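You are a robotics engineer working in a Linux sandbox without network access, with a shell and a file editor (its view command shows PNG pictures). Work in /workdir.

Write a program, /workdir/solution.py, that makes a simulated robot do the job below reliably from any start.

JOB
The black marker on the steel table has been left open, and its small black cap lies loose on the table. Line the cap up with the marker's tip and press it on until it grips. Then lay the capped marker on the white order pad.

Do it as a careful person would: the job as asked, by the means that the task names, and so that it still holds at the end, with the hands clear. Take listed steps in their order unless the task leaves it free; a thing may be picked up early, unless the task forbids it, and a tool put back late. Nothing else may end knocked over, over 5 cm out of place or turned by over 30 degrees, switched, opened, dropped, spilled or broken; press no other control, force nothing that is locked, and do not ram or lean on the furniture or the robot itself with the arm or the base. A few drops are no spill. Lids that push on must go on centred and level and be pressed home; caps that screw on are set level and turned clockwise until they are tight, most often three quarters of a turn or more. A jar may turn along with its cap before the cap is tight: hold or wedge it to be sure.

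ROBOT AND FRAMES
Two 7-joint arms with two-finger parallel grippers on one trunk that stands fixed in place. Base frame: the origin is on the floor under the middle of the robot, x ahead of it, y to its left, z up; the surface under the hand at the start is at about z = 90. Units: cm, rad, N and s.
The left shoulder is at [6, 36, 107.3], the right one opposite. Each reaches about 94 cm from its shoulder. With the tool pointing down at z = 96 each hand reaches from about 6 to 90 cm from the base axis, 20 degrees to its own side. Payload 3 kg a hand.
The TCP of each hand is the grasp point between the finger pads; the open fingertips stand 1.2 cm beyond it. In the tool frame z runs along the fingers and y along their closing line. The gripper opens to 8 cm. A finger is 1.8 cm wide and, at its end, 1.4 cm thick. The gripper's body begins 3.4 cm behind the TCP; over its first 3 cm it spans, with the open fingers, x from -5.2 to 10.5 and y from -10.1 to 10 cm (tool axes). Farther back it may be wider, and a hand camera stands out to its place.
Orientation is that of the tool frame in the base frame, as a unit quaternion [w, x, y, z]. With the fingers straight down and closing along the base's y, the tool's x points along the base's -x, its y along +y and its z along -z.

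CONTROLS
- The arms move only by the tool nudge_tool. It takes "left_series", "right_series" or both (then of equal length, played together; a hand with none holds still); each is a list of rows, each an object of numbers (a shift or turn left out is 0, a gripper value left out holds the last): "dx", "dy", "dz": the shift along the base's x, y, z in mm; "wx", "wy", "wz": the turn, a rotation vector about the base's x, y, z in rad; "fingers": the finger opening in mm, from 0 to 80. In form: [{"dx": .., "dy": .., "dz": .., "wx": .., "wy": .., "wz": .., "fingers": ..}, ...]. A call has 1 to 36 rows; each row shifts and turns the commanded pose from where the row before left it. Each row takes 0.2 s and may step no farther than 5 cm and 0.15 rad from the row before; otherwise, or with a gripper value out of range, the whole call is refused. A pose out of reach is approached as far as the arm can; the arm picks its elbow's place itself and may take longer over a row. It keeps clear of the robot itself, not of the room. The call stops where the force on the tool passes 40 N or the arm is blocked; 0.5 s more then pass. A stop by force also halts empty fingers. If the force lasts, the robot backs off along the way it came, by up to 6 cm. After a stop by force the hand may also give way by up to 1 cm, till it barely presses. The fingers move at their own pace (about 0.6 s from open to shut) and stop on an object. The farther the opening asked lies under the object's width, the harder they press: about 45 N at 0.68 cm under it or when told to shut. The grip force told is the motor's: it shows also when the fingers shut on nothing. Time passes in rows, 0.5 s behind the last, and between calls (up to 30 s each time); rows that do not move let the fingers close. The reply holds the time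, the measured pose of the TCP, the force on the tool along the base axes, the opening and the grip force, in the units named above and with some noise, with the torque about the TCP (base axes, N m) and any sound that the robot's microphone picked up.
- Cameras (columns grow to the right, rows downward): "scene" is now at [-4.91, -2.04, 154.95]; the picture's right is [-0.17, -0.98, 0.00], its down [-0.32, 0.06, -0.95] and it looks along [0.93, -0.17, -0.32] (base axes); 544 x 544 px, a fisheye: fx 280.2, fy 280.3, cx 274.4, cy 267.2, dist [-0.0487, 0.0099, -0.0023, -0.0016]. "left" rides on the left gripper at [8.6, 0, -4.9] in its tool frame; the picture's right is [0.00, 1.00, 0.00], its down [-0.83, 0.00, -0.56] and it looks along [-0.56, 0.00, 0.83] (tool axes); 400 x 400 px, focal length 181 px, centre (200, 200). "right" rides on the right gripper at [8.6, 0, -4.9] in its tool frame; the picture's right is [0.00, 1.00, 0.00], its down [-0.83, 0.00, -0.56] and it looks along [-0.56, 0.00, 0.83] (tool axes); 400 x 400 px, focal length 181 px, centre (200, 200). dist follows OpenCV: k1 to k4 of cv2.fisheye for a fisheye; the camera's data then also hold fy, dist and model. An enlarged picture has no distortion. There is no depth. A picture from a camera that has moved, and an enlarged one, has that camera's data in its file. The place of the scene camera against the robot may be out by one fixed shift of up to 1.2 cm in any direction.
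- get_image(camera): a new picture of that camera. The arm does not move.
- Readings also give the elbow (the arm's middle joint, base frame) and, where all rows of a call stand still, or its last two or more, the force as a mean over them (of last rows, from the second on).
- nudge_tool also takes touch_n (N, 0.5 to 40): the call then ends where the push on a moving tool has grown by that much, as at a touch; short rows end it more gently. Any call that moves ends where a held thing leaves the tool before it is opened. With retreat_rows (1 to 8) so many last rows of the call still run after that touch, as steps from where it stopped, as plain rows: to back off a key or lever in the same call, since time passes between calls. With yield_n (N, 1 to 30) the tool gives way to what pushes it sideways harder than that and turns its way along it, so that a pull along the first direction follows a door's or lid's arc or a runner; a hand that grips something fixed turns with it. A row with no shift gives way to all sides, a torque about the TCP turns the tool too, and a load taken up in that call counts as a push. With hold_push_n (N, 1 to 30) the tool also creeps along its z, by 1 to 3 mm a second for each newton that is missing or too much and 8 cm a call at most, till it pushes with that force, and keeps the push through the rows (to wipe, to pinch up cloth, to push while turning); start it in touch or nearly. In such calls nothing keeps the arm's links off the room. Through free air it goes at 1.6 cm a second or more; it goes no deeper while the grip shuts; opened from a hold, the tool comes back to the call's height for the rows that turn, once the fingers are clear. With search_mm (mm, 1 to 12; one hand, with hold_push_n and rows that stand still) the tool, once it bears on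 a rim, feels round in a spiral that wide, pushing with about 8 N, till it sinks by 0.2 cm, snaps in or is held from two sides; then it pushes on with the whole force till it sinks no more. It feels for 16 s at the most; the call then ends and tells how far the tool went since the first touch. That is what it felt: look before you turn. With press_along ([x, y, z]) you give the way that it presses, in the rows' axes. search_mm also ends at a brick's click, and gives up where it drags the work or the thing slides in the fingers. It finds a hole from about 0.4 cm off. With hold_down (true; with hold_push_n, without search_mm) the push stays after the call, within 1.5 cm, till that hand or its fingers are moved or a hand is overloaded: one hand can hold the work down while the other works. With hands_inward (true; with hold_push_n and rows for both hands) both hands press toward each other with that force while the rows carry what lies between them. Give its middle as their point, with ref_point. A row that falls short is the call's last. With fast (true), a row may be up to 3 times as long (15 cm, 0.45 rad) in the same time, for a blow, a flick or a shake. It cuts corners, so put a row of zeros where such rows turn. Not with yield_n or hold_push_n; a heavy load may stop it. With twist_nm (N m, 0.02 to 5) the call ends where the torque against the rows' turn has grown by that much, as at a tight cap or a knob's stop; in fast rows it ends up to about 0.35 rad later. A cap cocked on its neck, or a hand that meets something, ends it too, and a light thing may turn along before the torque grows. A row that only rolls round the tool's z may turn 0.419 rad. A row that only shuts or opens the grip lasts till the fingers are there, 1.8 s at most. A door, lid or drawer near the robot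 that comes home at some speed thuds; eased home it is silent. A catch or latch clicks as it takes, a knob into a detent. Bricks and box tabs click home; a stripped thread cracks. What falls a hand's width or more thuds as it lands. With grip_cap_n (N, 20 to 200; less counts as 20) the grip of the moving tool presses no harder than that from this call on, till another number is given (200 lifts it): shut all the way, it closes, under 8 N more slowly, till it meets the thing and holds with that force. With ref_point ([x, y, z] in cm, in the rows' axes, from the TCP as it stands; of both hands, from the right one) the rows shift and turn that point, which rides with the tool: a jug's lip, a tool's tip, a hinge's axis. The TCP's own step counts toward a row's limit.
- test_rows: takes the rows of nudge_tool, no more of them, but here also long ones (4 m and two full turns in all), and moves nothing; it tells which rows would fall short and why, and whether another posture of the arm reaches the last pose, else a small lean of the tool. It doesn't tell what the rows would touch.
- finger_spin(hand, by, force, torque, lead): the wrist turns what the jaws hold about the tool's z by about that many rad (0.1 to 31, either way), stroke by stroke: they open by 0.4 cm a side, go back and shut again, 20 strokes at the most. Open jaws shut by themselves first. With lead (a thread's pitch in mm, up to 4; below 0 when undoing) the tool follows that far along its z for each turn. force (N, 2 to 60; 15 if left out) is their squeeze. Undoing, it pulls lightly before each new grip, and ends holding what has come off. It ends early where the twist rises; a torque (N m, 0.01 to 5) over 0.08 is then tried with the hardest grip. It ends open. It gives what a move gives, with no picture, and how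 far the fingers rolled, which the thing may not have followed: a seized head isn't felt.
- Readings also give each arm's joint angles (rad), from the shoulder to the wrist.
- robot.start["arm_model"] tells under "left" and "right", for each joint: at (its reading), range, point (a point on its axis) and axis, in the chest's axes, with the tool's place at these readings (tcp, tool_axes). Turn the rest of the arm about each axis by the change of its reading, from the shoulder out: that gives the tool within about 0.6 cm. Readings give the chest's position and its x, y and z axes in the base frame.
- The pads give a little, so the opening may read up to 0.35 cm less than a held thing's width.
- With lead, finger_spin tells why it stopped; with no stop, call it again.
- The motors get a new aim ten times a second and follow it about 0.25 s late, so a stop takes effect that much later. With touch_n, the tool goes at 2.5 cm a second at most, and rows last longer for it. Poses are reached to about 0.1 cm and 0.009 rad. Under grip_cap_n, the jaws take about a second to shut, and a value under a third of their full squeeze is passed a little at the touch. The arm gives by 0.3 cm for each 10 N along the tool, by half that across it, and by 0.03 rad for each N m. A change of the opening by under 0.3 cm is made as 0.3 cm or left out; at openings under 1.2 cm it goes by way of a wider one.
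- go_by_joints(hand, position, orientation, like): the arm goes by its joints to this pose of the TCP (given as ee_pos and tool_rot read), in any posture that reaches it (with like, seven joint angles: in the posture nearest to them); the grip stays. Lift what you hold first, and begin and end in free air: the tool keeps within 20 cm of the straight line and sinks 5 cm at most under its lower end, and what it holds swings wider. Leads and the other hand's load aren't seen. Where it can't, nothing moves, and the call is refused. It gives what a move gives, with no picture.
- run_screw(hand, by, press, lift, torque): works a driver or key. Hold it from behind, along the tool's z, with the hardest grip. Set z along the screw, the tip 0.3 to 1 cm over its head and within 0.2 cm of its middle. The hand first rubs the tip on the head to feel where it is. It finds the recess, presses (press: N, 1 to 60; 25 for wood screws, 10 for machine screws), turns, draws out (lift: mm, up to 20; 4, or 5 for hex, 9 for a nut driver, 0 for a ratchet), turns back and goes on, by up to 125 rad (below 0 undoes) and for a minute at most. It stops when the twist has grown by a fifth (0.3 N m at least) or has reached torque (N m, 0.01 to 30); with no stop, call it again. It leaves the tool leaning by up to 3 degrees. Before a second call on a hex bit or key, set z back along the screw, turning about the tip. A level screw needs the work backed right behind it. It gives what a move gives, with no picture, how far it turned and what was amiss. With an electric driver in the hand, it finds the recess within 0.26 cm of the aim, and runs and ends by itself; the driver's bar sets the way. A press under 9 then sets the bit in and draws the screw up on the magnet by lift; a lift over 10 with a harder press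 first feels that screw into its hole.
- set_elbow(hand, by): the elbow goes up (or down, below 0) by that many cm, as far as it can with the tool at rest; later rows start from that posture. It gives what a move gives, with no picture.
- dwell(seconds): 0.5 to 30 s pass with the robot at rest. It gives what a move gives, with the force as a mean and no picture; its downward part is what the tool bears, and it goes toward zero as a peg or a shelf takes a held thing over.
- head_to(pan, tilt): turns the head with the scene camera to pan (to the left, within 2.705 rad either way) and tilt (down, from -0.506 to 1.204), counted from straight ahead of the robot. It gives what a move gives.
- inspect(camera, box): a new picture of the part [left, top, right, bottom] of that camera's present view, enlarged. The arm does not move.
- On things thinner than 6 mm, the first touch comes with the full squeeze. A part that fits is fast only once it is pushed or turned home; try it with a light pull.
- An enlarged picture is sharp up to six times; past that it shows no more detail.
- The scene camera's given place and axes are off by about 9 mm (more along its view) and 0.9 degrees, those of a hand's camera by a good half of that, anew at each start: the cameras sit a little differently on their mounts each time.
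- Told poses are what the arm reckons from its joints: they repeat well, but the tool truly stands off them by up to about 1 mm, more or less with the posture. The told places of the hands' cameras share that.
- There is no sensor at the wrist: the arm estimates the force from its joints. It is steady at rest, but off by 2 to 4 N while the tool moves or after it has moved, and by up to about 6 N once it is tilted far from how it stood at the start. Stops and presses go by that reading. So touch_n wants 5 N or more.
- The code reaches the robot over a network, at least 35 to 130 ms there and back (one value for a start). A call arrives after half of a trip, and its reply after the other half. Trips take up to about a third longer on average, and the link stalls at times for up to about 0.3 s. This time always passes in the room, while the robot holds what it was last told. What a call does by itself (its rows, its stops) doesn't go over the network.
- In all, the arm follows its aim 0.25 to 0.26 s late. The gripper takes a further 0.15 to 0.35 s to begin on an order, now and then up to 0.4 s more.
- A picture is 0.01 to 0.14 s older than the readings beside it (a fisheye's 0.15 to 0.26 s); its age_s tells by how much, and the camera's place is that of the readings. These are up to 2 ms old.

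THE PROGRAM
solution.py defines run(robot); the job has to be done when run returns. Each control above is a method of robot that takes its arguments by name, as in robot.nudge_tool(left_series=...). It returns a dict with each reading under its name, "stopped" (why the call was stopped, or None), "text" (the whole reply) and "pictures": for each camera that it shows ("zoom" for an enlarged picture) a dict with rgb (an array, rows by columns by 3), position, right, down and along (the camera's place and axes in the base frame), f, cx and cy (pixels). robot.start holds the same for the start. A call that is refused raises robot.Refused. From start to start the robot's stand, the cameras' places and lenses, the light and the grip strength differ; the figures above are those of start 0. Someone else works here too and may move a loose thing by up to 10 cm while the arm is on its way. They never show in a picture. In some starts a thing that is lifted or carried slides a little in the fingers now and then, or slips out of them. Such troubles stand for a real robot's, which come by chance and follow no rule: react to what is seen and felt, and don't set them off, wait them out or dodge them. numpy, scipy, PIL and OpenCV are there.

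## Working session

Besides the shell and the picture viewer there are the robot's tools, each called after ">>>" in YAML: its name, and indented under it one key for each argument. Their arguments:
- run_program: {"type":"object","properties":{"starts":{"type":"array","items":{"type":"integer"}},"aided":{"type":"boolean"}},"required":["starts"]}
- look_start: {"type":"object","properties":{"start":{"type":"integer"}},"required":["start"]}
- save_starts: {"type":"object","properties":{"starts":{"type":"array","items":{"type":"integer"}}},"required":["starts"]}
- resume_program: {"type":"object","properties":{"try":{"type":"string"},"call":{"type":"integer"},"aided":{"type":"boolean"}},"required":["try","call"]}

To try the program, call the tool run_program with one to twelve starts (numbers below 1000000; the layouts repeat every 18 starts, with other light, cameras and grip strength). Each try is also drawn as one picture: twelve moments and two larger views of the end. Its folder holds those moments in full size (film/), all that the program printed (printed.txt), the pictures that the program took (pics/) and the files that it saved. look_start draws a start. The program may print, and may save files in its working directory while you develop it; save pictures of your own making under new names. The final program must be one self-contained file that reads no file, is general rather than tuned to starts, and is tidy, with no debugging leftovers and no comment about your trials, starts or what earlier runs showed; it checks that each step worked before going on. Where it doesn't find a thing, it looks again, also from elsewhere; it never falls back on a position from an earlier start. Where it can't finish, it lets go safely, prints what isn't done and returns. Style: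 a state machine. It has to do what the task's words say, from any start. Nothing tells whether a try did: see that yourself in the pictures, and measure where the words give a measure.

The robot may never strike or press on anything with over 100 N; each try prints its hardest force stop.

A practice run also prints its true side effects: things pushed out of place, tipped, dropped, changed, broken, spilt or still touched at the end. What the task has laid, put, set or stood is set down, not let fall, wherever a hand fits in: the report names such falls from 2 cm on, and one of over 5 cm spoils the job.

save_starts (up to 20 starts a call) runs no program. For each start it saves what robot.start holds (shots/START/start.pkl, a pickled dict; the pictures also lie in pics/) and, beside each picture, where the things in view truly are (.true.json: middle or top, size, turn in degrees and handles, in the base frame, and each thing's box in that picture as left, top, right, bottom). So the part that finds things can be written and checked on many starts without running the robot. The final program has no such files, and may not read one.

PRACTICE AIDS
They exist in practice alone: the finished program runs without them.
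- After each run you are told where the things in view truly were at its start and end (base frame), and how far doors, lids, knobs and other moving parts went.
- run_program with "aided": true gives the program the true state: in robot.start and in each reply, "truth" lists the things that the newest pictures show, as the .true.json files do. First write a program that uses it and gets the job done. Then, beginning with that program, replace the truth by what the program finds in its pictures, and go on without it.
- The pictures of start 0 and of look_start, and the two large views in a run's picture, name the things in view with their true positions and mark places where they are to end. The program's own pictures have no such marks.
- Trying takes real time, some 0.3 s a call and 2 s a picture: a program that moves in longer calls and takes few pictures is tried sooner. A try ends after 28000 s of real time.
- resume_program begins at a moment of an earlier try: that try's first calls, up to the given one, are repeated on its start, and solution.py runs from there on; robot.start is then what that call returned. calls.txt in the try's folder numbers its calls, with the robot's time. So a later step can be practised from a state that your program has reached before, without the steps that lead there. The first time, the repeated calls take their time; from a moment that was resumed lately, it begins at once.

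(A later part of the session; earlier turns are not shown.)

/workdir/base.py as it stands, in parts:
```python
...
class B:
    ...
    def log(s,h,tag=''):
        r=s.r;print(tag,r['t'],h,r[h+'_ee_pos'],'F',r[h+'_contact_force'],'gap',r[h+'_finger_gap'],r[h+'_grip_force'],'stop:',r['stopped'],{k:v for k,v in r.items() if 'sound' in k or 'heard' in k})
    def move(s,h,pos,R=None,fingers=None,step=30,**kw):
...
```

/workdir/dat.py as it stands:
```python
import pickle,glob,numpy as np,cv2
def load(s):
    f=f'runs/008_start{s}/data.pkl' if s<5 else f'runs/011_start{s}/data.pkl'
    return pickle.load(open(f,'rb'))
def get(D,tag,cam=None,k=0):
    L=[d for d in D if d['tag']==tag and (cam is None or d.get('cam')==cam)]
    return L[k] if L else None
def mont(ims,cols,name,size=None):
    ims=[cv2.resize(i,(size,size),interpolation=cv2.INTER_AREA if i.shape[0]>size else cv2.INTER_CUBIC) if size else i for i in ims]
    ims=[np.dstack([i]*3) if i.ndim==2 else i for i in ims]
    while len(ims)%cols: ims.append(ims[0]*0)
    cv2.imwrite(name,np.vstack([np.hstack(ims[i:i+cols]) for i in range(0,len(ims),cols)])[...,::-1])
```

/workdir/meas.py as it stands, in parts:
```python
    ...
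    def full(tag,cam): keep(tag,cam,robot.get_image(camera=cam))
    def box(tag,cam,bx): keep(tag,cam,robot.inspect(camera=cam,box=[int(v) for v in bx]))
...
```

View /tmp/a.png

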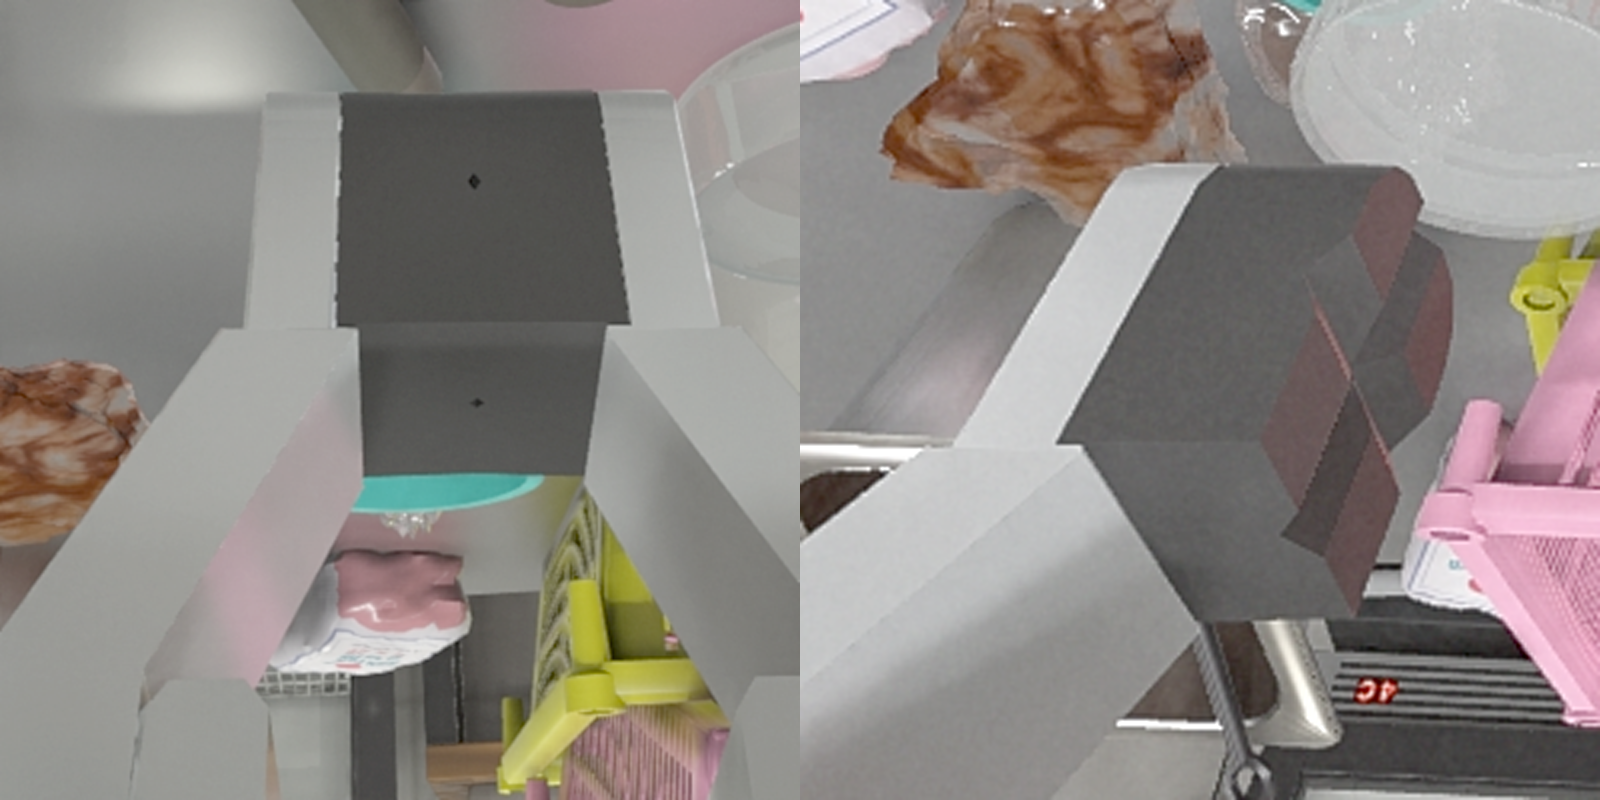

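```bash
cd /workdir; mkdir -p src; cat > src/a_geometry.py <<'E'
"""Caps the open marker and lays it on the order pad.

The left hand takes the cap and the right hand the marker. Every position comes from the two hand
cameras: the outlines of the parts are fitted to the edges in the pictures, and what stands around
them is mapped by stereo. Units are cm, rad and N; a pose is a 4 x 4 matrix.
"""
from collections import namedtuple

import cv2
import numpy as np
from scipy import ndimage
from scipy.spatial.transform import Rotation

# ---------------------------------------------------------------------------------------------
# Poses
# ---------------------------------------------------------------------------------------------
X, Y, Z = np.eye(3)


def unit(vectors):
    return vectors / np.maximum(np.linalg.norm(vectors, axis=-1, keepdims=True), 1e-9)


def pose(position=(0, 0, 0), rotation=np.eye(3)):
    matrix = np.eye(4)
    matrix[:3, :3], matrix[:3, 3] = rotation, position
    return matrix


def turn(vector):
    return pose(rotation=Rotation.from_rotvec(vector).as_matrix())


def motion(six):
    """A shift by the first three numbers with a turn by the last three."""
    return pose(six[:3]) @ turn(six[3:6])


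def aimed(position, z_axis, x_axis):
    """The pose with this z axis whose x axis comes nearest to the given one."""
    z_axis = unit(np.asarray(z_axis, float))
    x_axis = unit(x_axis - z_axis * (x_axis @ z_axis))
    return pose(position, np.column_stack([x_axis, np.cross(z_axis, x_axis), z_axis]))


def level(heading):
    return np.array([np.cos(heading), np.sin(heading), 0.0])


def heading_of(vector):
    return np.arctan2(vector[1], vector[0])


def inverse(matrix):
    return pose(-matrix[:3, :3].T @ matrix[:3, 3], matrix[:3, :3].T)


def moved(matrix, points):
    return np.asarray(points) @ matrix[:3, :3].T + matrix[:3, 3]


def turn_between(start, end):
    return Rotation.from_matrix(end[:3, :3] @ start[:3, :3].T).as_rotvec()


def grid(*ranges):
    """All combinations of the given values, one in each row."""
    return np.stack(np.meshgrid(*ranges, indexing='ij'), -1).reshape(-1, len(ranges)).astype(float)


def span(low, high, step):
    return np.linspace(low, high, int(np.ceil((high - low) / step - 1e-6)) + 1)


E
cat > src/b_fit.py <<'E'
# ---------------------------------------------------------------------------------------------
# Pictures, and the fitting of outlines to them
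# ---------------------------------------------------------------------------------------------
Outline = namedtuple('Outline', 'points across darker')
Outline.__doc__ = """Points on edges, the directions across them, and whether the side behind is darker (1),
brighter (-1) or either (0)."""


def blurred(image, sigma):
    return cv2.GaussianBlur(image, (0, 0), sigma)


def sampled(image, pixels):
    """The image's values at these places (any array of column, row); zero outside it."""
    flat = pixels.reshape(-1, 2).astype(np.float32)
    rows = np.pad(flat, ((0, 1000 - len(flat) % 1000), (0, 0))).reshape(-1, 1000, 2)
    values = cv2.remap(image, rows, None, cv2.INTER_LINEAR)
    return values.reshape(-1, *image.shape[2:])[:len(flat)].reshape(pixels.shape[:-1] + image.shape[2:])


class View:
    """One picture and the pose of the camera that took it."""

    def __init__(self, picture, camera):
        self.camera = camera
        self.eye = camera[:3, 3]
        self.focal = picture['f']
        self.centre = np.array([picture['cx'], picture['cy']]) - 0.5
        self.rgb = blurred(np.asarray(picture['rgb'], np.float32)[..., :3], 0.9)
        self.size = np.array(self.rgb.shape[1::-1])
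        self.grey = self.rgb.mean(2)
        d_row, d_column = np.gradient(self.rgb, axis=(0, 1))
        energy = (d_row ** 2 + d_column ** 2).mean(2)
        self.noise = max(0.3, np.sqrt(np.percentile(energy, 35)))
        directions = np.dstack([(d_column ** 2 - d_row ** 2).mean(2), 2 * (d_column * d_row).mean(2)])
        self.directions = directions / (energy + (2 + 2 * self.noise) ** 2)[..., None]
        self.softened = {}

    def project(self, points):
        local = (points - self.eye) @ self.camera[:3, :3]
        return self.centre + self.focal * local[..., :2] / np.maximum(local[..., 2:], 0.5)

    def shows(self, pixels, border=3):
        return ((pixels > border) & (pixels < self.size - 1 - border)).all(-1)

    def pixels_per_cm(self, point):
        return self.focal / max((point - self.eye) @ self.camera[:3, 2], 1.0)

    def trace(self, outline, placed):
        """Where a placed outline lies in the picture, and its normals there."""
        points = moved(placed, outline.points)
        across = outline.across @ placed[:3, :3].T
        along = unit(np.cross(across, points - self.eye))
        pixels = self.project(points)
        normals = unit(self.project(points + 0.01 * along) - pixels) @ [[0, 1], [-1, 0]]
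        outward = ((self.project(points + 0.01 * across) - pixels) * normals).sum(-1, keepdims=True)
        return pixels, normals * np.sign(outward)

    def support(self, outline, placed, shifts, slack):
        """For each shift of the outline, how well edges of the same direction run within slack cm of it."""
        if not len(outline.points):
            return np.zeros(len(shifts))
        points = moved(placed, outline.points)
        sigma = max(1, round(slack * self.pixels_per_cm(points.mean(0))))
        if sigma not in self.softened:
            soft = blurred(self.directions, sigma) - 0.7 * blurred(self.directions, 3 * sigma)
            self.softened[sigma] = soft * np.sqrt(sigma)
        nx, ny = self.trace(outline, placed)[1].T
        found = sampled(self.softened[sigma], self.project(points + shifts[:, None]))
        return (found[..., 0] * (nx * nx - ny * ny) + found[..., 1] * 2 * nx * ny).mean(1)

    def edges_near(self, outline, placed, reach):
        """For each point of the outline, the best edge within reach cm: pixel, normal and weight."""
        pixels, normals = self.trace(outline, placed)
        reach = max(2.5, reach * self.pixels_per_cm(moved(placed, outline.points.mean(0))))
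        steps = np.arange(-int(reach) - 3, int(reach) + 4)
        beside = (normals @ [[0, 1], [-1, 0]])[:, None, None] * np.array([-3, -1.5, 0, 1.5, 3])[:, None]
        places = (pixels[:, None] + normals[:, None] * steps[:, None])[:, :, None] + beside
        profile = sampled(self.rgb, places).mean(2)
        slope = (profile[:, 2:] - profile[:, :-2]) / 2
        strength = np.sqrt((slope ** 2).mean(2))
        before, peak, after = strength[:, :-2], strength[:, 1:-1], strength[:, 2:]
        steps = steps[2:-2]
        quality = peak / (peak + 1.5 + 2 * self.noise) * (peak >= before) * (peak > after)
        quality *= (peak > 0.5 + self.noise) & self.shows(places[:, 2:-2, 2])
        quality *= np.where(slope[:, 1:-1].mean(2) * outline.darker[:, None] < 0, 0.5, 1.0)
        best = np.arange(len(pixels)), (quality * np.exp(-0.7 * (steps / reach) ** 2)).argmax(1)
        bend = np.minimum(before[best] - 2 * peak[best] + after[best], -1e-6)
        offset = steps[best[1]] + np.clip(0.5 * (before[best] - after[best]) / bend, -0.5, 0.5)
        return pixels + normals * offset[:, None], normals, quality[best] * self.shows(pixels)


Sighting = namedtuple('Sighting', 'view shape placed')


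def outlines_of(sightings, blockers=()):
    """The visible outline of each sighting; the others in its view and the blockers may hide parts."""
    outlines = []
    for sighting in sightings:
        others = [(other.shape, other.placed) for other in sightings
                  if other.view is sighting.view and other is not sighting]
        outline = sighting.shape.outline(moved(inverse(sighting.placed), sighting.view.eye))
        points = moved(sighting.placed, outline.points)
        seen = sighting.view.shows(sighting.view.project(points))
        rays = points[:, None] + unit(sighting.view.eye - points)[:, None] * span(0.2, 9, 0.25)[:, None]
        for shape, placed in others + list(blockers):
            seen &= ~shape.contains(moved(inverse(placed), rays), 0.04).any(1)
        outlines.append(Outline(*(part[seen] for part in outline)))
    return outlines


def fit(sightings_at, spread, reaches, blockers=()):
    """Finds the numbers for which sightings_at(numbers) lies on the pictures' edges.

    spread says how far from zero each number is expected. Also returns, for each sighting, the share
    of its outline that found an edge.
    """
    spread = np.asarray(spread, float)
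    numbers = np.zeros(len(spread))
    for reach in reaches:
        sightings = sightings_at(numbers)
        outlines = outlines_of(sightings, blockers)
        used = [k for k, outline in enumerate(outlines) if len(outline.points) >= 5]
        if not used:
            return numbers, np.zeros(len(sightings))
        edges = [sightings[k].view.edges_near(outlines[k], sightings[k].placed, reach) for k in used]
        owner = np.concatenate([np.full(len(outlines[k].points), k) for k in used])
        targets, normals, weights = (np.concatenate(part) for part in zip(*edges))
        scale = np.array([max(0.7, 0.25 * reach * s.view.pixels_per_cm(s.placed[:3, 3])) for s in sightings])[owner]

        def misses(values):
            now = sightings_at(values)
            pixels = [now[k].view.project(moved(now[k].placed, outlines[k].points)) for k in used]
            return ((np.concatenate(pixels) - targets) * normals).sum(1) / scale

        miss = misses(numbers)
        slopes = np.column_stack([(misses(numbers + step) - miss) / 0.01 for step in 0.01 * np.diag(spread)])
        change = np.zeros(len(spread))
        for _ in range(6):
            weighted = slopes.T * (0.5 * weights / (1 + (miss + slopes @ change) ** 2 / 2))
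            change = -np.linalg.solve(weighted @ slopes + np.eye(len(spread)), weighted @ miss + numbers / spread)
        numbers = numbers + change * spread
    on_edge = (np.abs(misses(numbers)) < 1.8) * np.minimum(1, weights / 0.4)
    return numbers, np.array([on_edge[owner == k].mean() if k in used else 0.0 for k in range(len(sightings))])


# ---------------------------------------------------------------------------------------------
# Shapes
# ---------------------------------------------------------------------------------------------
class Turned:
    """A body of revolution about its z axis, given as (z, radius) from the blunt end to the working end."""

    def __init__(self, profile, rings=()):
        self.z, self.radius = np.array(profile, float).T
        self.length = self.z[-1] - self.z[0]
        self.middle = (self.z[0] + self.z[-1]) / 2
        sides = []
        for (z0, r0), (z1, r1) in zip(profile, profile[1:]):
            count = int((z1 - z0) / 0.16)
            sides += [(z0 + (z1 - z0) * t, r0 + (r1 - r0) * t, (r1 - r0) / (z1 - z0))
                      for t in (np.arange(count) + 0.5) / max(count, 1)]
        self.sides = np.array(sides)
        self.rings = np.array([(z, r, angle) for z, r in rings
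                               for angle in np.linspace(0, 2 * np.pi, int(36 * r), endpoint=False)])

    def contains(self, points, margin=0.0):
        z = points[..., 2]
        within = (z > self.z[0] - margin) & (z < self.z[-1] + margin)
        return within & (np.hypot(points[..., 0], points[..., 1]) < np.interp(z, self.z, self.radius) + margin)

    def outline(self, eye):
        z, radius, slope = np.tile(self.sides, (2, 1)).T
        cosine = (radius + slope * (eye[2] - z)) / max(np.hypot(eye[0], eye[1]), 1e-3)
        angle = heading_of(eye) + np.repeat([1, -1], len(self.sides)) * np.arccos(np.clip(cosine, -1, 1))
        points = np.column_stack([radius * np.cos(angle), radius * np.sin(angle), z])[np.abs(cosine) < 1]
        along = np.column_stack([slope * np.cos(angle), slope * np.sin(angle), z * 0 + 1])[np.abs(cosine) < 1]
        on_ring = np.arange(len(points) + len(self.rings)) >= len(points)
        z, radius, angle = self.rings.T
        points = np.vstack([points, np.column_stack([radius * np.cos(angle), radius * np.sin(angle), z])])
        along = np.vstack([along, np.column_stack([-np.sin(angle), np.cos(angle), z * 0])])
        to_eye = unit(eye - points)
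        across = unit(np.cross(along, to_eye))
        depths = 0.05 * np.arange(1, 36) + 0.004 * np.arange(1, 36) ** 2
        rays = points[:, None] + to_eye[:, None] * np.concatenate([depths, [0], -depths])[:, None]
        ahead, behind = (self.contains(rays + side * across[:, None]).any(1) for side in (0.06, -0.06))
        hidden = self.contains(rays[:, :len(depths)], -0.015).any(1)
        clear = ~hidden & (np.linalg.norm(np.cross(unit(along), to_eye), axis=1) > 0.25)
        seen = clear & (on_ring | (ahead != behind))
        return Outline(points[seen], across[seen], (behind.astype(int) - ahead)[seen])


class Lines:
    """Straight edges, each given as start, end, the direction across it and which side is darker."""

    def __init__(self, lines, step):
        parts = [(np.add(start, t * np.subtract(end, start)), across, darker) for start, end, across, darker in lines
                 for t in np.linspace(0, 1, int(np.linalg.norm(np.subtract(end, start)) / step) + 1)]
        self.edges = Outline(*(np.array(part, float) for part in zip(*parts)))

    def contains(self, points, margin=0.0):
        return np.zeros(points.shape[:-1], bool)

    def outline(self, eye):
        return self.edges


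class Boxes:
    """A solid made of boxes, each given as its ranges in x, y and z."""

    def __init__(self, boxes):
        self.boxes = np.array(boxes, float)

    def distance(self, points):
        gaps = [np.maximum(np.abs(points - box.mean(1)) - np.ptp(box, axis=1) / 2, 0) for box in self.boxes]
        return np.min([np.linalg.norm(gap, axis=-1) for gap in gaps], axis=0)

    def contains(self, points, margin=0.0):
        return self.distance(points) <= margin

    def surface(self, step):
        points = [(grid(*(span(low, high, step) for low, high in box)), box) for box in self.boxes]
        return np.vstack([p[np.isclose(p[:, :, None], box).any((1, 2))] for p, box in points])


E
cat > dev.py <<'E'
from dat import *
import glob
np.set_printoptions(precision=2,suppress=True,linewidth=200)
for f in sorted(glob.glob('/workdir/src/[a-d]_*.py')): exec(compile(open(f).read(),f,'exec'))
def tool(r,h):
    q=r[h+'_tool_rot'];return pose(r[h+'_ee_pos'],Rotation.from_quat([*q[1:],q[0]]).as_matrix())
def told(p): return pose(p['position'],np.column_stack([p['right'],p['down'],p['along']]))
def draw(sightings,blockers=(),gamma=0.7,k=2):
    ims={}
    for s,o in zip(sightings,outlines_of(sightings,blockers)):
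        im=ims.setdefault(id(s.view),cv2.resize((255*(s.view.rgb/255.)**gamma).astype('uint8'),None,fx=k,fy=k,interpolation=cv2.INTER_CUBIC))
        if len(o.points):
            for u,dk in zip(s.view.trace(o,s.placed)[0],o.darker): cv2.circle(im,tuple(np.round((u+.5)*k-.5).astype(int)),1,(0,255,0) if dk else (255,255,0),-1)
    return list(ims.values())
E
cat > t_finger.py <<'E'
from dev import *
def pads(gap,m):
    L=[]
    for s in (1,-1):
        g=gap/2
        L+=[((.88,s*(g+m[0]),m[1]+.12),(.88,s*(g+m[0]),m[2]-.25),s*Y,1),
            ((.88,s*(g+.12),m[2]),(.88,s*(g+.65),m[2]),Z,1),
            ((.7,s*(g+m[3]),m[1]),(-.7,s*(g+m[3]),m[1]),s*Y,1),
            ((-.88,s*(g+.12),m[4]),(-.88,s*(g+.55),m[4]),-Z,1),
            ((.88,s*(g+.9),m[1]),(.88,s*(g+1.2),m[1]),Z,0)]
    return Lines(L[:4]+L[5:9],0.08)
m=np.array([.79,-.75,.85,.67,-.72])
cams=[]
for s in range(1,17):
    D=load(s)
    for h in ('left','right'):
        ds=[get(D,t,h) for t in ('fingerL','fingerR')]
        if ds[0] is None: continue
        T=tool(ds[0]['r'],h);C=told(ds[0]['pic'])
        cams.append((s,h,[View(d['pic'],told(d['pic'])) for d in ds],T,C,ds[0]['r'][h+'_finger_gap']))
print(len(cams))
for it in range(3):
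    res=[];N=[];ims=[]
    for s,h,views,T,C,gap in cams:
        sh=pads(8.0,m)
        shifts=grid(*[span(-.8,.8,.1)]*3)
        sc=sum(v.support(o,T,shifts,.05) for v in views for o in outlines_of([Sighting(v,sh,T)]))
        P=pose(shifts[sc.argmax()])
        at=lambda n:[Sighting(v,sh,C@motion(n)@inverse(C)@P@T) for v in views]
        n,share=fit(at,[.35]*3+[.005]*3,(.15,.08,.05,.03))
        E=C@motion(n)@inverse(C)@P
        e=(inverse(T)@inverse(E)@C)[:3,3]-(inverse(T)@C)[:3,3]
        N.append(np.r_[e,n[3:]*57.3])
        if it==2: print(s,h,e,round(np.linalg.norm(e),2),n[3:]*57.3,share)
        S=at(n);ims+=draw(S,k=1)
        k=len(sh.edges.points)//2
        R=np.full(2*k,np.nan)
        for sg in S:
            px,nr=sg.view.trace(sh.edges,sg.placed);t,_,w=sg.view.edges_near(sh.edges,sg.placed,.06)
            R=np.where(w>.3,((t-px)*nr).sum(1),R)
        res.append(R)
    N=np.array(N);print('mean',N.mean(0),'sd',N.std(0))
    A=np.c_[2*N[:,:3],np.ones(len(N))];c=np.linalg.lstsq(A,(N[:,:3]**2).sum(1),rcond=None)[0];print('sphere',c[:3],np.sqrt(c[3]+c[:3]@c[:3]))
    print(np.nanmedian(res,0))
    if it==0: it=2;[print(c[0],c[1],n,np.linalg.norm(n[:3]).round(2)) for c,n in zip(cams,N)]
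    break
mont(ims[:12],4,'/tmp/a.png')
E
time python t_finger.py
```

```text
32
mean [-0.09 -0.08 -0.01 -0.05 -0.04 -0.03] sd [0.47 0.46 0.46 0.15 0.13 0.33]
sphere [0.09 0.04 0.06] 0.839470754347689
[-0.19 -0.06  0.01  0.03  0.03  0.   -0.01  0.    0.01 -0.03  0.04 -0.06 -0.06 -0.01 -0.09 -0.09 -0.11 -0.03 -0.07  0.03  0.09  0.13  0.14  1.54  1.35  2.24  0.48  1.53  1.49  0.77  0.88  0.59  1.1
 -0.23  1.3   0.    1.11  1.37  0.9  -0.91 -0.32 -0.6  -0.38 -0.23  0.09  0.34  0.38 -0.26  0.07  0.11  0.14  0.13  0.08  0.04  0.04 -0.02  0.   -0.07 -0.06 -0.05 -0.11 -0.14 -0.12 -0.37 -0.2  -0.15
 -0.02  0.16  0.16  0.26  2.52  1.36  0.3   0.64  1.81  2.82  1.91 -0.62  0.36  1.37  2.17  0.95  0.49  0.9   0.36  1.3  -0.57 -0.13  0.11 -0.13  0.09  0.14  0.15  0.12]
1 left [-0.24  0.08 -0.29 -0.23 -0.17 -0.7 ] 0.39
1 right [-0.3   0.12  0.77  0.23 -0.16  0.37] 0.83
2 left [ 0.09 -0.58  0.22 -0.01 -0.02  0.  ] 0.63
2 right [-0.24 -0.3   0.1  -0.21 -0.3  -0.1 ] 0.4
3 left [-0.66 -0.59  0.34 -0.43  0.    0.06] 0.95
3 right [-0.51 -0.04  0.63  0.32  0.1  -0.13] 0.81
4 left [-0.15 -0.33 -0.64  0.    0.16  0.5 ] 0.74
4 right [ 0.12  0.15  0.11  0.01 -0.08 -0.22] 0.22
5 left [-0.59 -0.01  0.1   0.05  0.05  0.02] 0.6
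5 right [-0.58 -0.12  0.93  0.03  0.    0.21] 1.1
6 left [-0.78  0.33  0.81 -0.07  0.05  0.17] 1.17
6 right [ 0.83  0.   -0.48  0.11 -0.04 -0.18] 0.96
7 left [ 0.63 -0.47 -0.37 -0.01 -0.05 -0.14] 0.87
7 right [-0.43  0.07 -0.25  0.08  0.03  0.4 ] 0.5
8 left [-0.57 -0.16 -0.62 -0.15  0.18  0.56] 0.86
8 right [-0.34  0.21 -0.16 -0.1   0.1  -0.24] 0.43
9 left [ 0.24  0.7  -0.11 -0.31  0.11 -0.02] 0.75
9 right [ 0.85  0.69 -0.42 -0.1   0.07 -0.15] 1.17
10 left [-0.13 -0.6   0.12 -0.09 -0.27 -0.11] 0.63
10 right [ 0.74  0.83  0.25  0.02 -0.18 -0.17] 1.14
11 left [ 0.1   0.59  0.59  0.03 -0.16 -0.53] 0.84
11 right [-0.48 -0.77 -0.57 -0.09 -0.18 -0.34] 1.07
12 left [ 0.03 -0.82 -0.18  0.08  0.11  0.36] 0.84
12 right [-0.61  0.11  0.01  0.03 -0.17 -0.15] 0.62
13 left [ 0.67 -0.06 -0.82 -0.23 -0.26 -0.84] 1.06
13 right [-0.75  0.41 -0.51 -0.33  0.06  0.66] 0.99
14 left [ 0.59 -0.62  0.35 -0.07 -0.08 -0.29] 0.92
14 right [-0.   -0.67 -0.15 -0.08  0.06  0.07] 0.69
15 left [-0.35 -0.63  0.6   0.01 -0.12  0.03] 0.93
15 right [ 0.17  0.6   0.09 -0.    0.03  0.08] 0.63
16 left [ 0.08 -0.49 -0.6  -0.08 -0.06 -0.03] 0.78
16 right [-0.18 -0.34 -0.22 -0.08  0.01 -0.23] 0.44
real	0m3.295s
user	0m2.491s
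sys	0m0.895s
```

View /tmp/a.png

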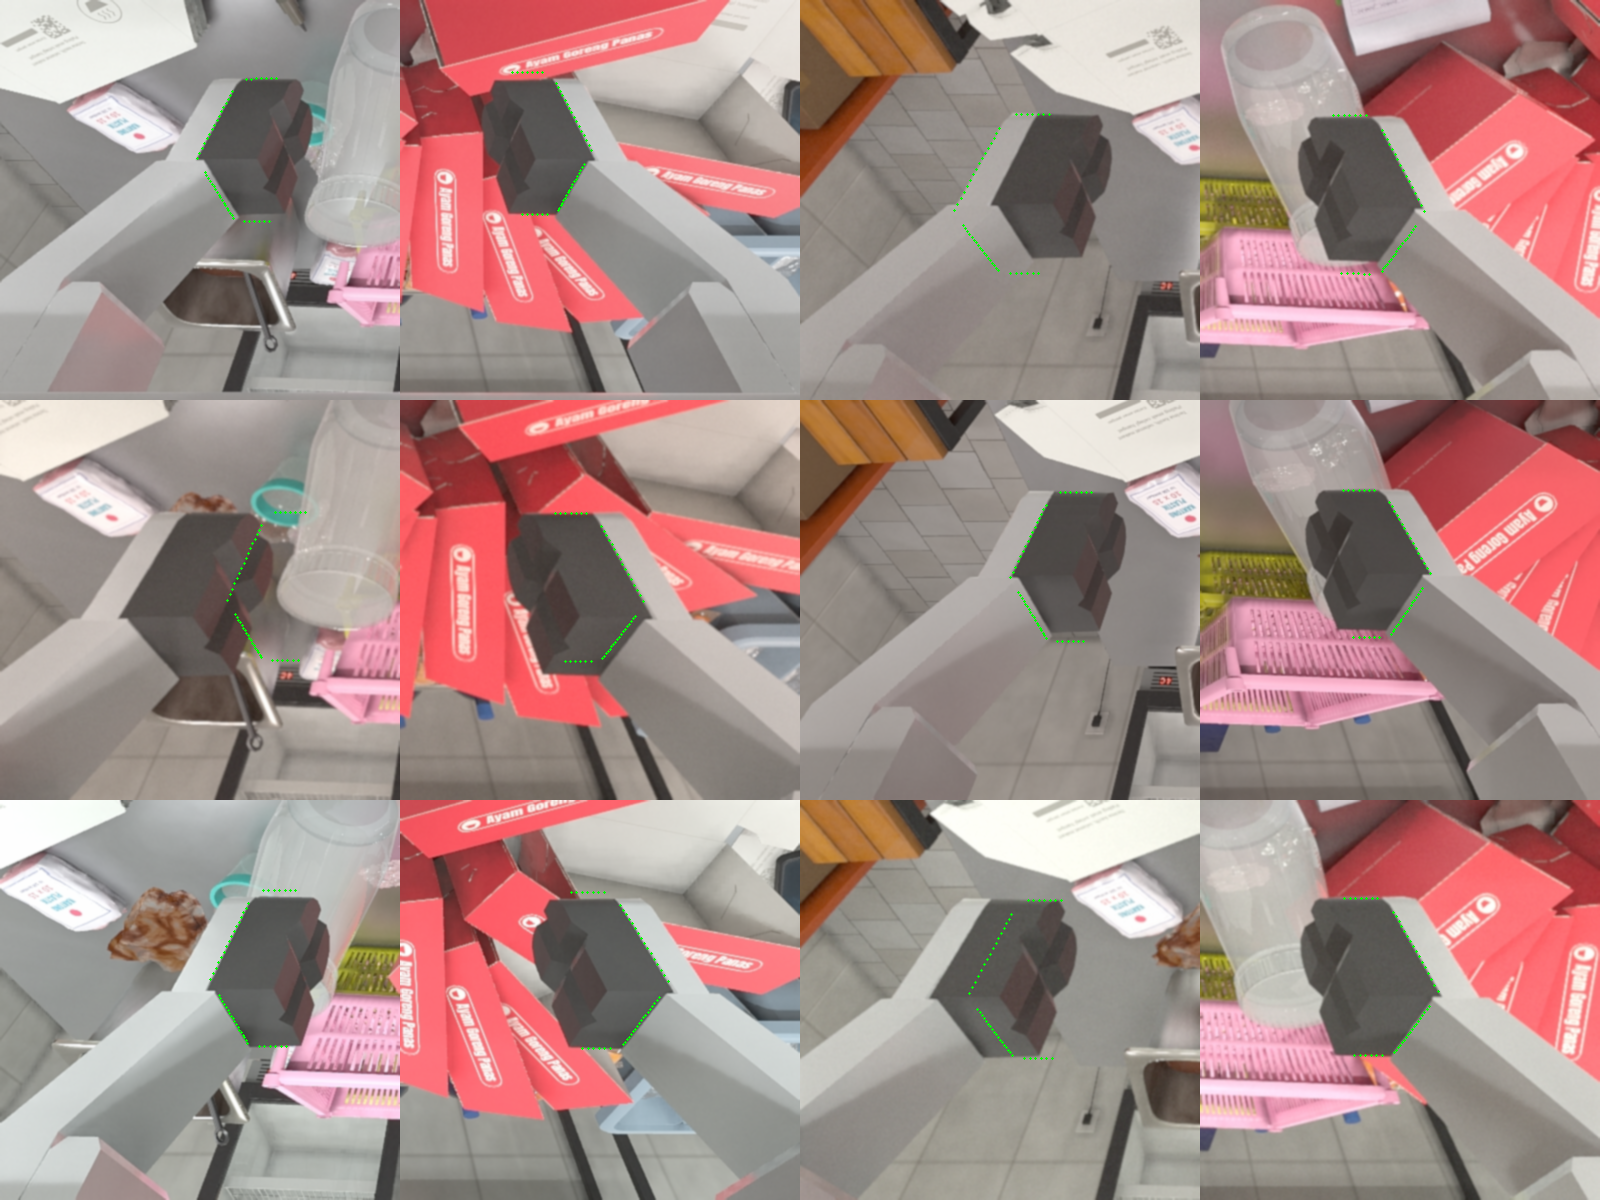

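```bash
cd /workdir; python - <<'E'
s=open('src/b_fit.py').read()
s=s.replace("""        directions = np.dstack([(d_column ** 2 - d_row ** 2).mean(2), 2 * (d_column * d_row).mean(2)])
        self.directions = directions / (energy + (2 + 2 * self.noise) ** 2)[..., None]
""","""        slopes = np.dstack([d_column.mean(2), d_row.mean(2)]) * np.sqrt(energy)[..., None]
        directions = np.dstack([(d_column ** 2 - d_row ** 2).mean(2), 2 * (d_column * d_row).mean(2), slopes])
        self.directions = directions / (energy + (2 + 2 * self.noise) ** 2)[..., None]
""")
s=s.replace("""        return (found[..., 0] * (nx * nx - ny * ny) + found[..., 1] * 2 * nx * ny).mean(1)
""","""        wanted = np.column_stack([nx * nx - ny * ny, 2 * nx * ny, outline.darker * nx, outline.darker * ny])
        return (found * wanted).sum(2).mean(1)
""")
open('src/b_fit.py','w').write(s)
E
cat > t_finger.py <<'E'
from dev import *
from scipy.optimize import least_squares
def pads(gap,m):
    L=[]
    for s in (1,-1):
        g=gap/2
        L+=[((.88,s*(g+m[0]),-.6),(.88,s*(g+m[0]),.5),s*Y,1),
            ((.88,s*(g+.12),m[2]),(.88,s*(g+.65),m[2]),Z,1),
            ((.7,s*(g+m[3]),m[1]),(-.7,s*(g+m[3]),m[1]),s*Y,1),
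            ((-.88,s*(g+.12),m[4]),(-.88,s*(g+.55),m[4]),-Z,1),
            ((.88,s*(g+.1),m[1]),(.88,s*(g+.62),m[1]),Z,0)]
    return Lines(L,0.081)
m=np.array([.79,-.72,.75,.67,-.6])
cams=[]
for s in range(1,17):
    D=load(s)
    for h in ('left','right'):
        ds=[get(D,t,h) for t in ('fingerL','fingerR')]
        T=tool(ds[0]['r'],h);C=told(ds[0]['pic'])
        cams.append((s,h,[View(d['pic'],told(d['pic'])) for d in ds],T,C,ds[0]['r'][h+'_finger_gap']))
for it in range(4):
    N=[];ims=[];obs=[];SH=[]
    for s,h,views,T,C,gap in cams:
        sh=pads(8.0,m)
        shifts=grid(*[span(-.7,.7,.07)]*3)
        sc=sum(v.support(o,T,shifts,.06) for v in views for o in outlines_of([Sighting(v,sh,T)]))
        P=pose(shifts[sc.argmax()])
        at=lambda n:[Sighting(v,sh,C@motion(n)@inverse(C)@P@T) for v in views]
        n,share=fit(at,[.35]*3+[.005]*3,(.15,.08,.05,.03))
        E=C@motion(n)@inverse(C)@P
        Ec=inverse(C)@E@C;n6=np.r_[Ec[:3,3],Rotation.from_matrix(Ec[:3,:3]).as_rotvec()]
        e=(inverse(T)@inverse(E)@C)[:3,3]-(inverse(T)@C)[:3,3]
        N.append(np.r_[e,n[3:]*57.3]);SH.append(share)
        S=at(n);ims+=draw(S,k=1)
        obs.append((n6,T,C,[(sg.view,)+sg.view.edges_near(sh.edges,sg.placed,.08) for sg in S]))
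    N=np.array(N);print('mean',N.mean(0),'sd',N.std(0),'share',np.mean(SH),np.min(SH))
    def res(x):
        pts=pads(8.0,x[:5]).edges.points;R=[]
        for k,(n6,T,C,ob) in enumerate(obs):
            n=x[5+6*k:11+6*k];M=C@motion(n)@inverse(C)@T
            for v,t,nr,w in ob:
                r=((v.project(moved(M,pts))-t)*nr).sum(1)[w>0.2];R.append(np.sign(r)*np.sqrt(2*np.log1p(r*r/1.)))
            R.append(n/([.3]*3+[.005]*3))
        return np.concatenate(R)
    x=least_squares(res,np.r_[m,np.concatenate([o[0] for o in obs])],max_nfev=8,x_scale='jac').x;m=x[:5];print(m.round(3).tolist())
A=np.c_[2*N[:,:3],np.ones(len(N))];c=np.linalg.lstsq(A,(N[:,:3]**2).sum(1),rcond=None)[0];print('sphere',c[:3],np.sqrt(c[3]+c[:3]@c[:3]))
print(np.linalg.norm(N[:,:3],axis=1),np.min(SH,1))
mont(ims[:12],4,'/tmp/a.png')
E
time python t_finger.py
```

```text
mean [-0.3  -0.07  0.07 -0.09 -0.   -0.04] sd [0.28 0.35 0.42 0.17 0.11 0.2 ] share 0.50699013 0.11202759
[0.793, -0.703, 0.774, 0.708, -0.655]
mean [-0.31 -0.06  0.06 -0.13  0.03  0.03] sd [0.29 0.35 0.44 0.3  0.16 0.29] share 0.71572816 0.11122673
[0.886, -0.802, 0.687, 0.757, -0.776]
mean [-0.21 -0.08 -0.13 -0.39  0.02  0.03] sd [0.32 0.36 0.43 0.2  0.14 0.27] share 0.6168004 0.23772386
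[0.88, -0.82, 0.675, 0.793, -0.804]
mean [-0.18 -0.05 -0.11 -0.07  0.03  0.03] sd [0.32 0.35 0.43 0.2  0.15 0.27] share 0.7646892 0.18932536
[0.938, -0.891, 0.615, 0.83, -0.877]
sphere [-0.26  0.04 -0.06] 0.6537340725677749
[0.47 0.23 1.07 0.33 0.84 0.98 0.99 0.36 0.48 0.8  0.45 0.57 0.15 0.6  0.9  0.42 0.84 0.44 0.61 0.76 0.67 0.89 0.67 0.56 0.6  0.94 0.49 0.84 0.75 0.16 0.77 0.52] [0.89 0.75 0.63 0.81 0.82 0.76 0.19 0.83 0.67 0.62 0.9  0.75 0.92 0.86 0.76 0.71 0.88 0.69 0.67 0.61 0.4  0.19 0.83 0.77 0.89 0.44 0.77 0.71 0.81 0.75 0.32 0.75]
real	0m26.671s
user	0m31.638s
sys	0m1.386s
```

View /tmp/a.png

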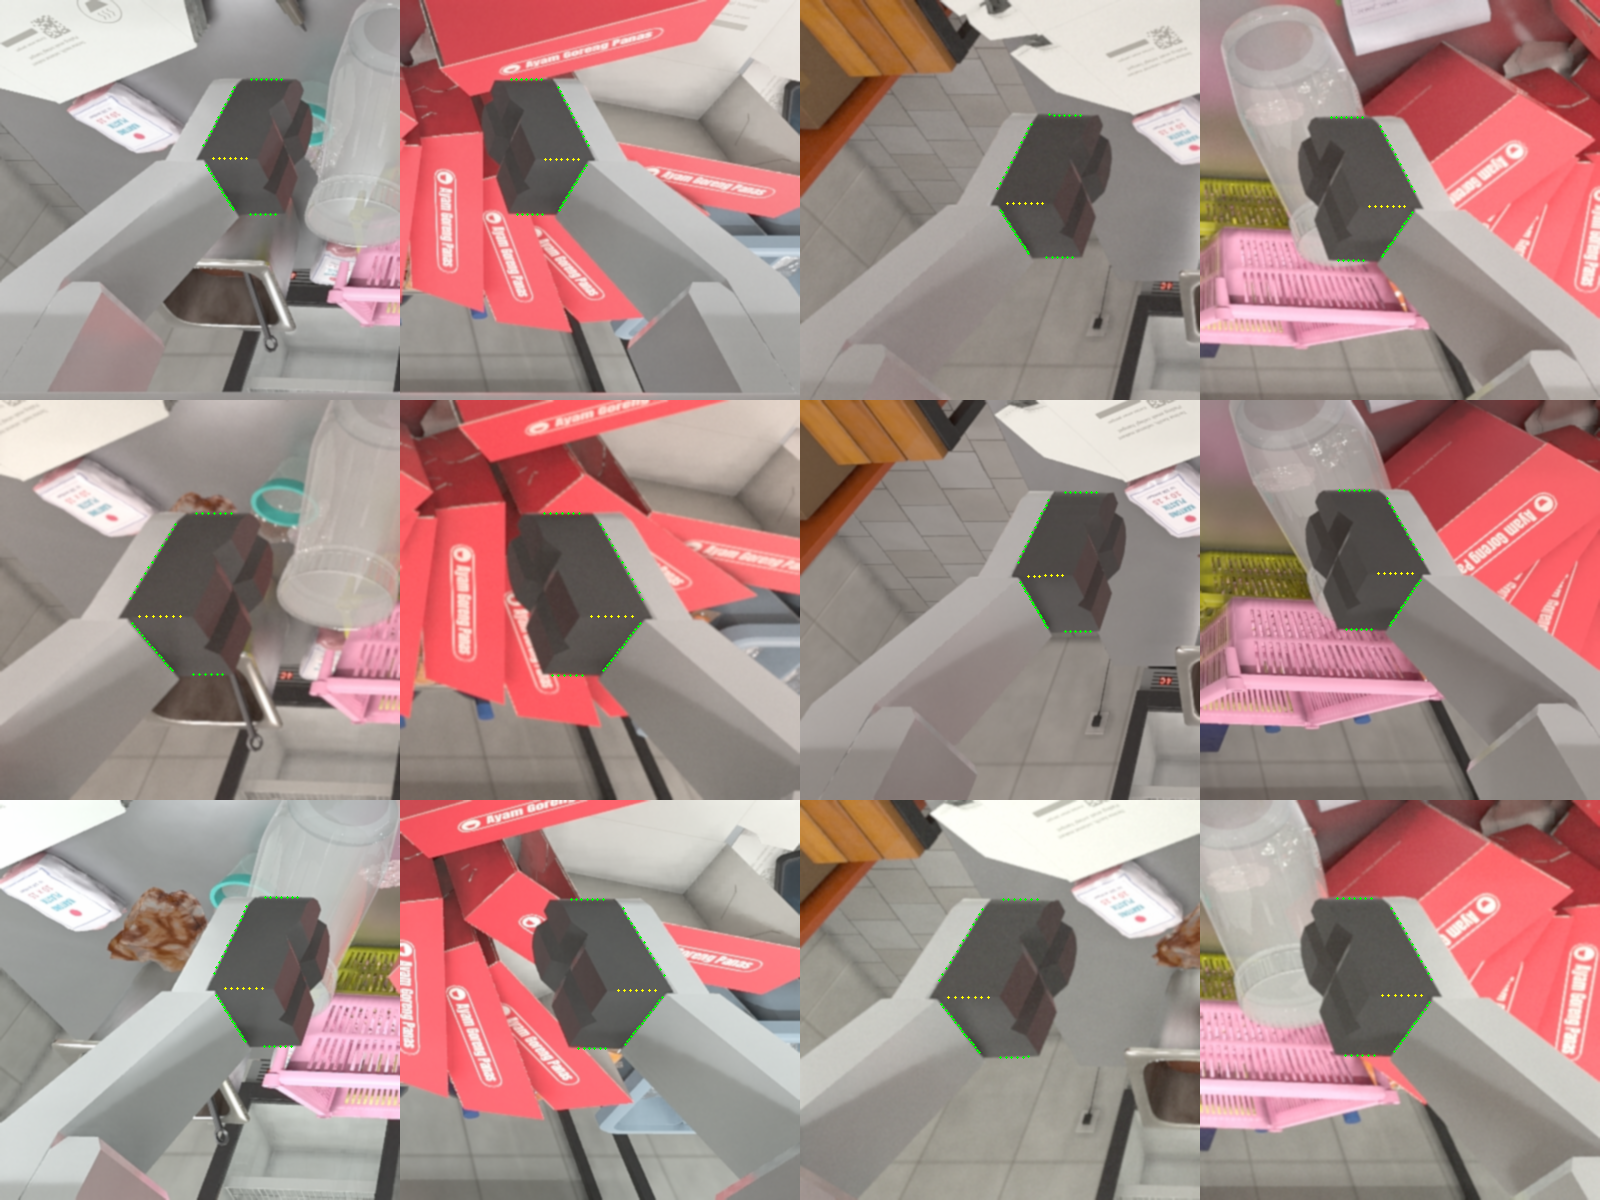

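```bash
cd /workdir; cat > t_prof.py <<'E'
from dev import *
D=pickle.load(open('runs/012_start6/data.pkl','rb'))
ims=[]
def strip(d,c,ax,s0,s1):
    v=View(d['pic'],told(d['pic']));w=unit(np.cross(ax,v.eye-c))
    S,W=np.meshgrid(np.arange(s0,s1,0.01),np.arange(-1.5,1.5,0.01))
    im=sampled(v.rgb,v.project(c+S[...,None]*ax+W[...,None]*w));im=(255*(np.clip(im*1.5,0,255)/255)**.8).astype('uint8').copy()
    for s in range(int(s0),int(s1)+1): cv2.line(im,(int((s-s0)*100),0),(int((s-s0)*100),20),(255,255,0));cv2.putText(im,str(s),(int((s-s0)*100)+3,18),0,.5,(255,255,0))
    return im
for k in (17,18): ims.append(strip(D[k],np.array([69.3,-14.5,90.75]),level(np.radians(12)),-8,8))
d=get(load(7),'preS');p=d['pic']
t=d['truth']['marker'];a=np.radians(25)
ims.append(strip(d,np.array(t['centre']),np.array([0,np.cos(a),np.sin(a)]),-2,14))
d=get(load(7),'preL')
ims.append(strip(d,np.array(t['centre']),np.array([0,np.cos(a),np.sin(a)]),-2,14))
cv2.imwrite('/tmp/a.png',np.vstack(ims)[...,::-1])
E
python t_prof.py
```

```text
(no output)
```

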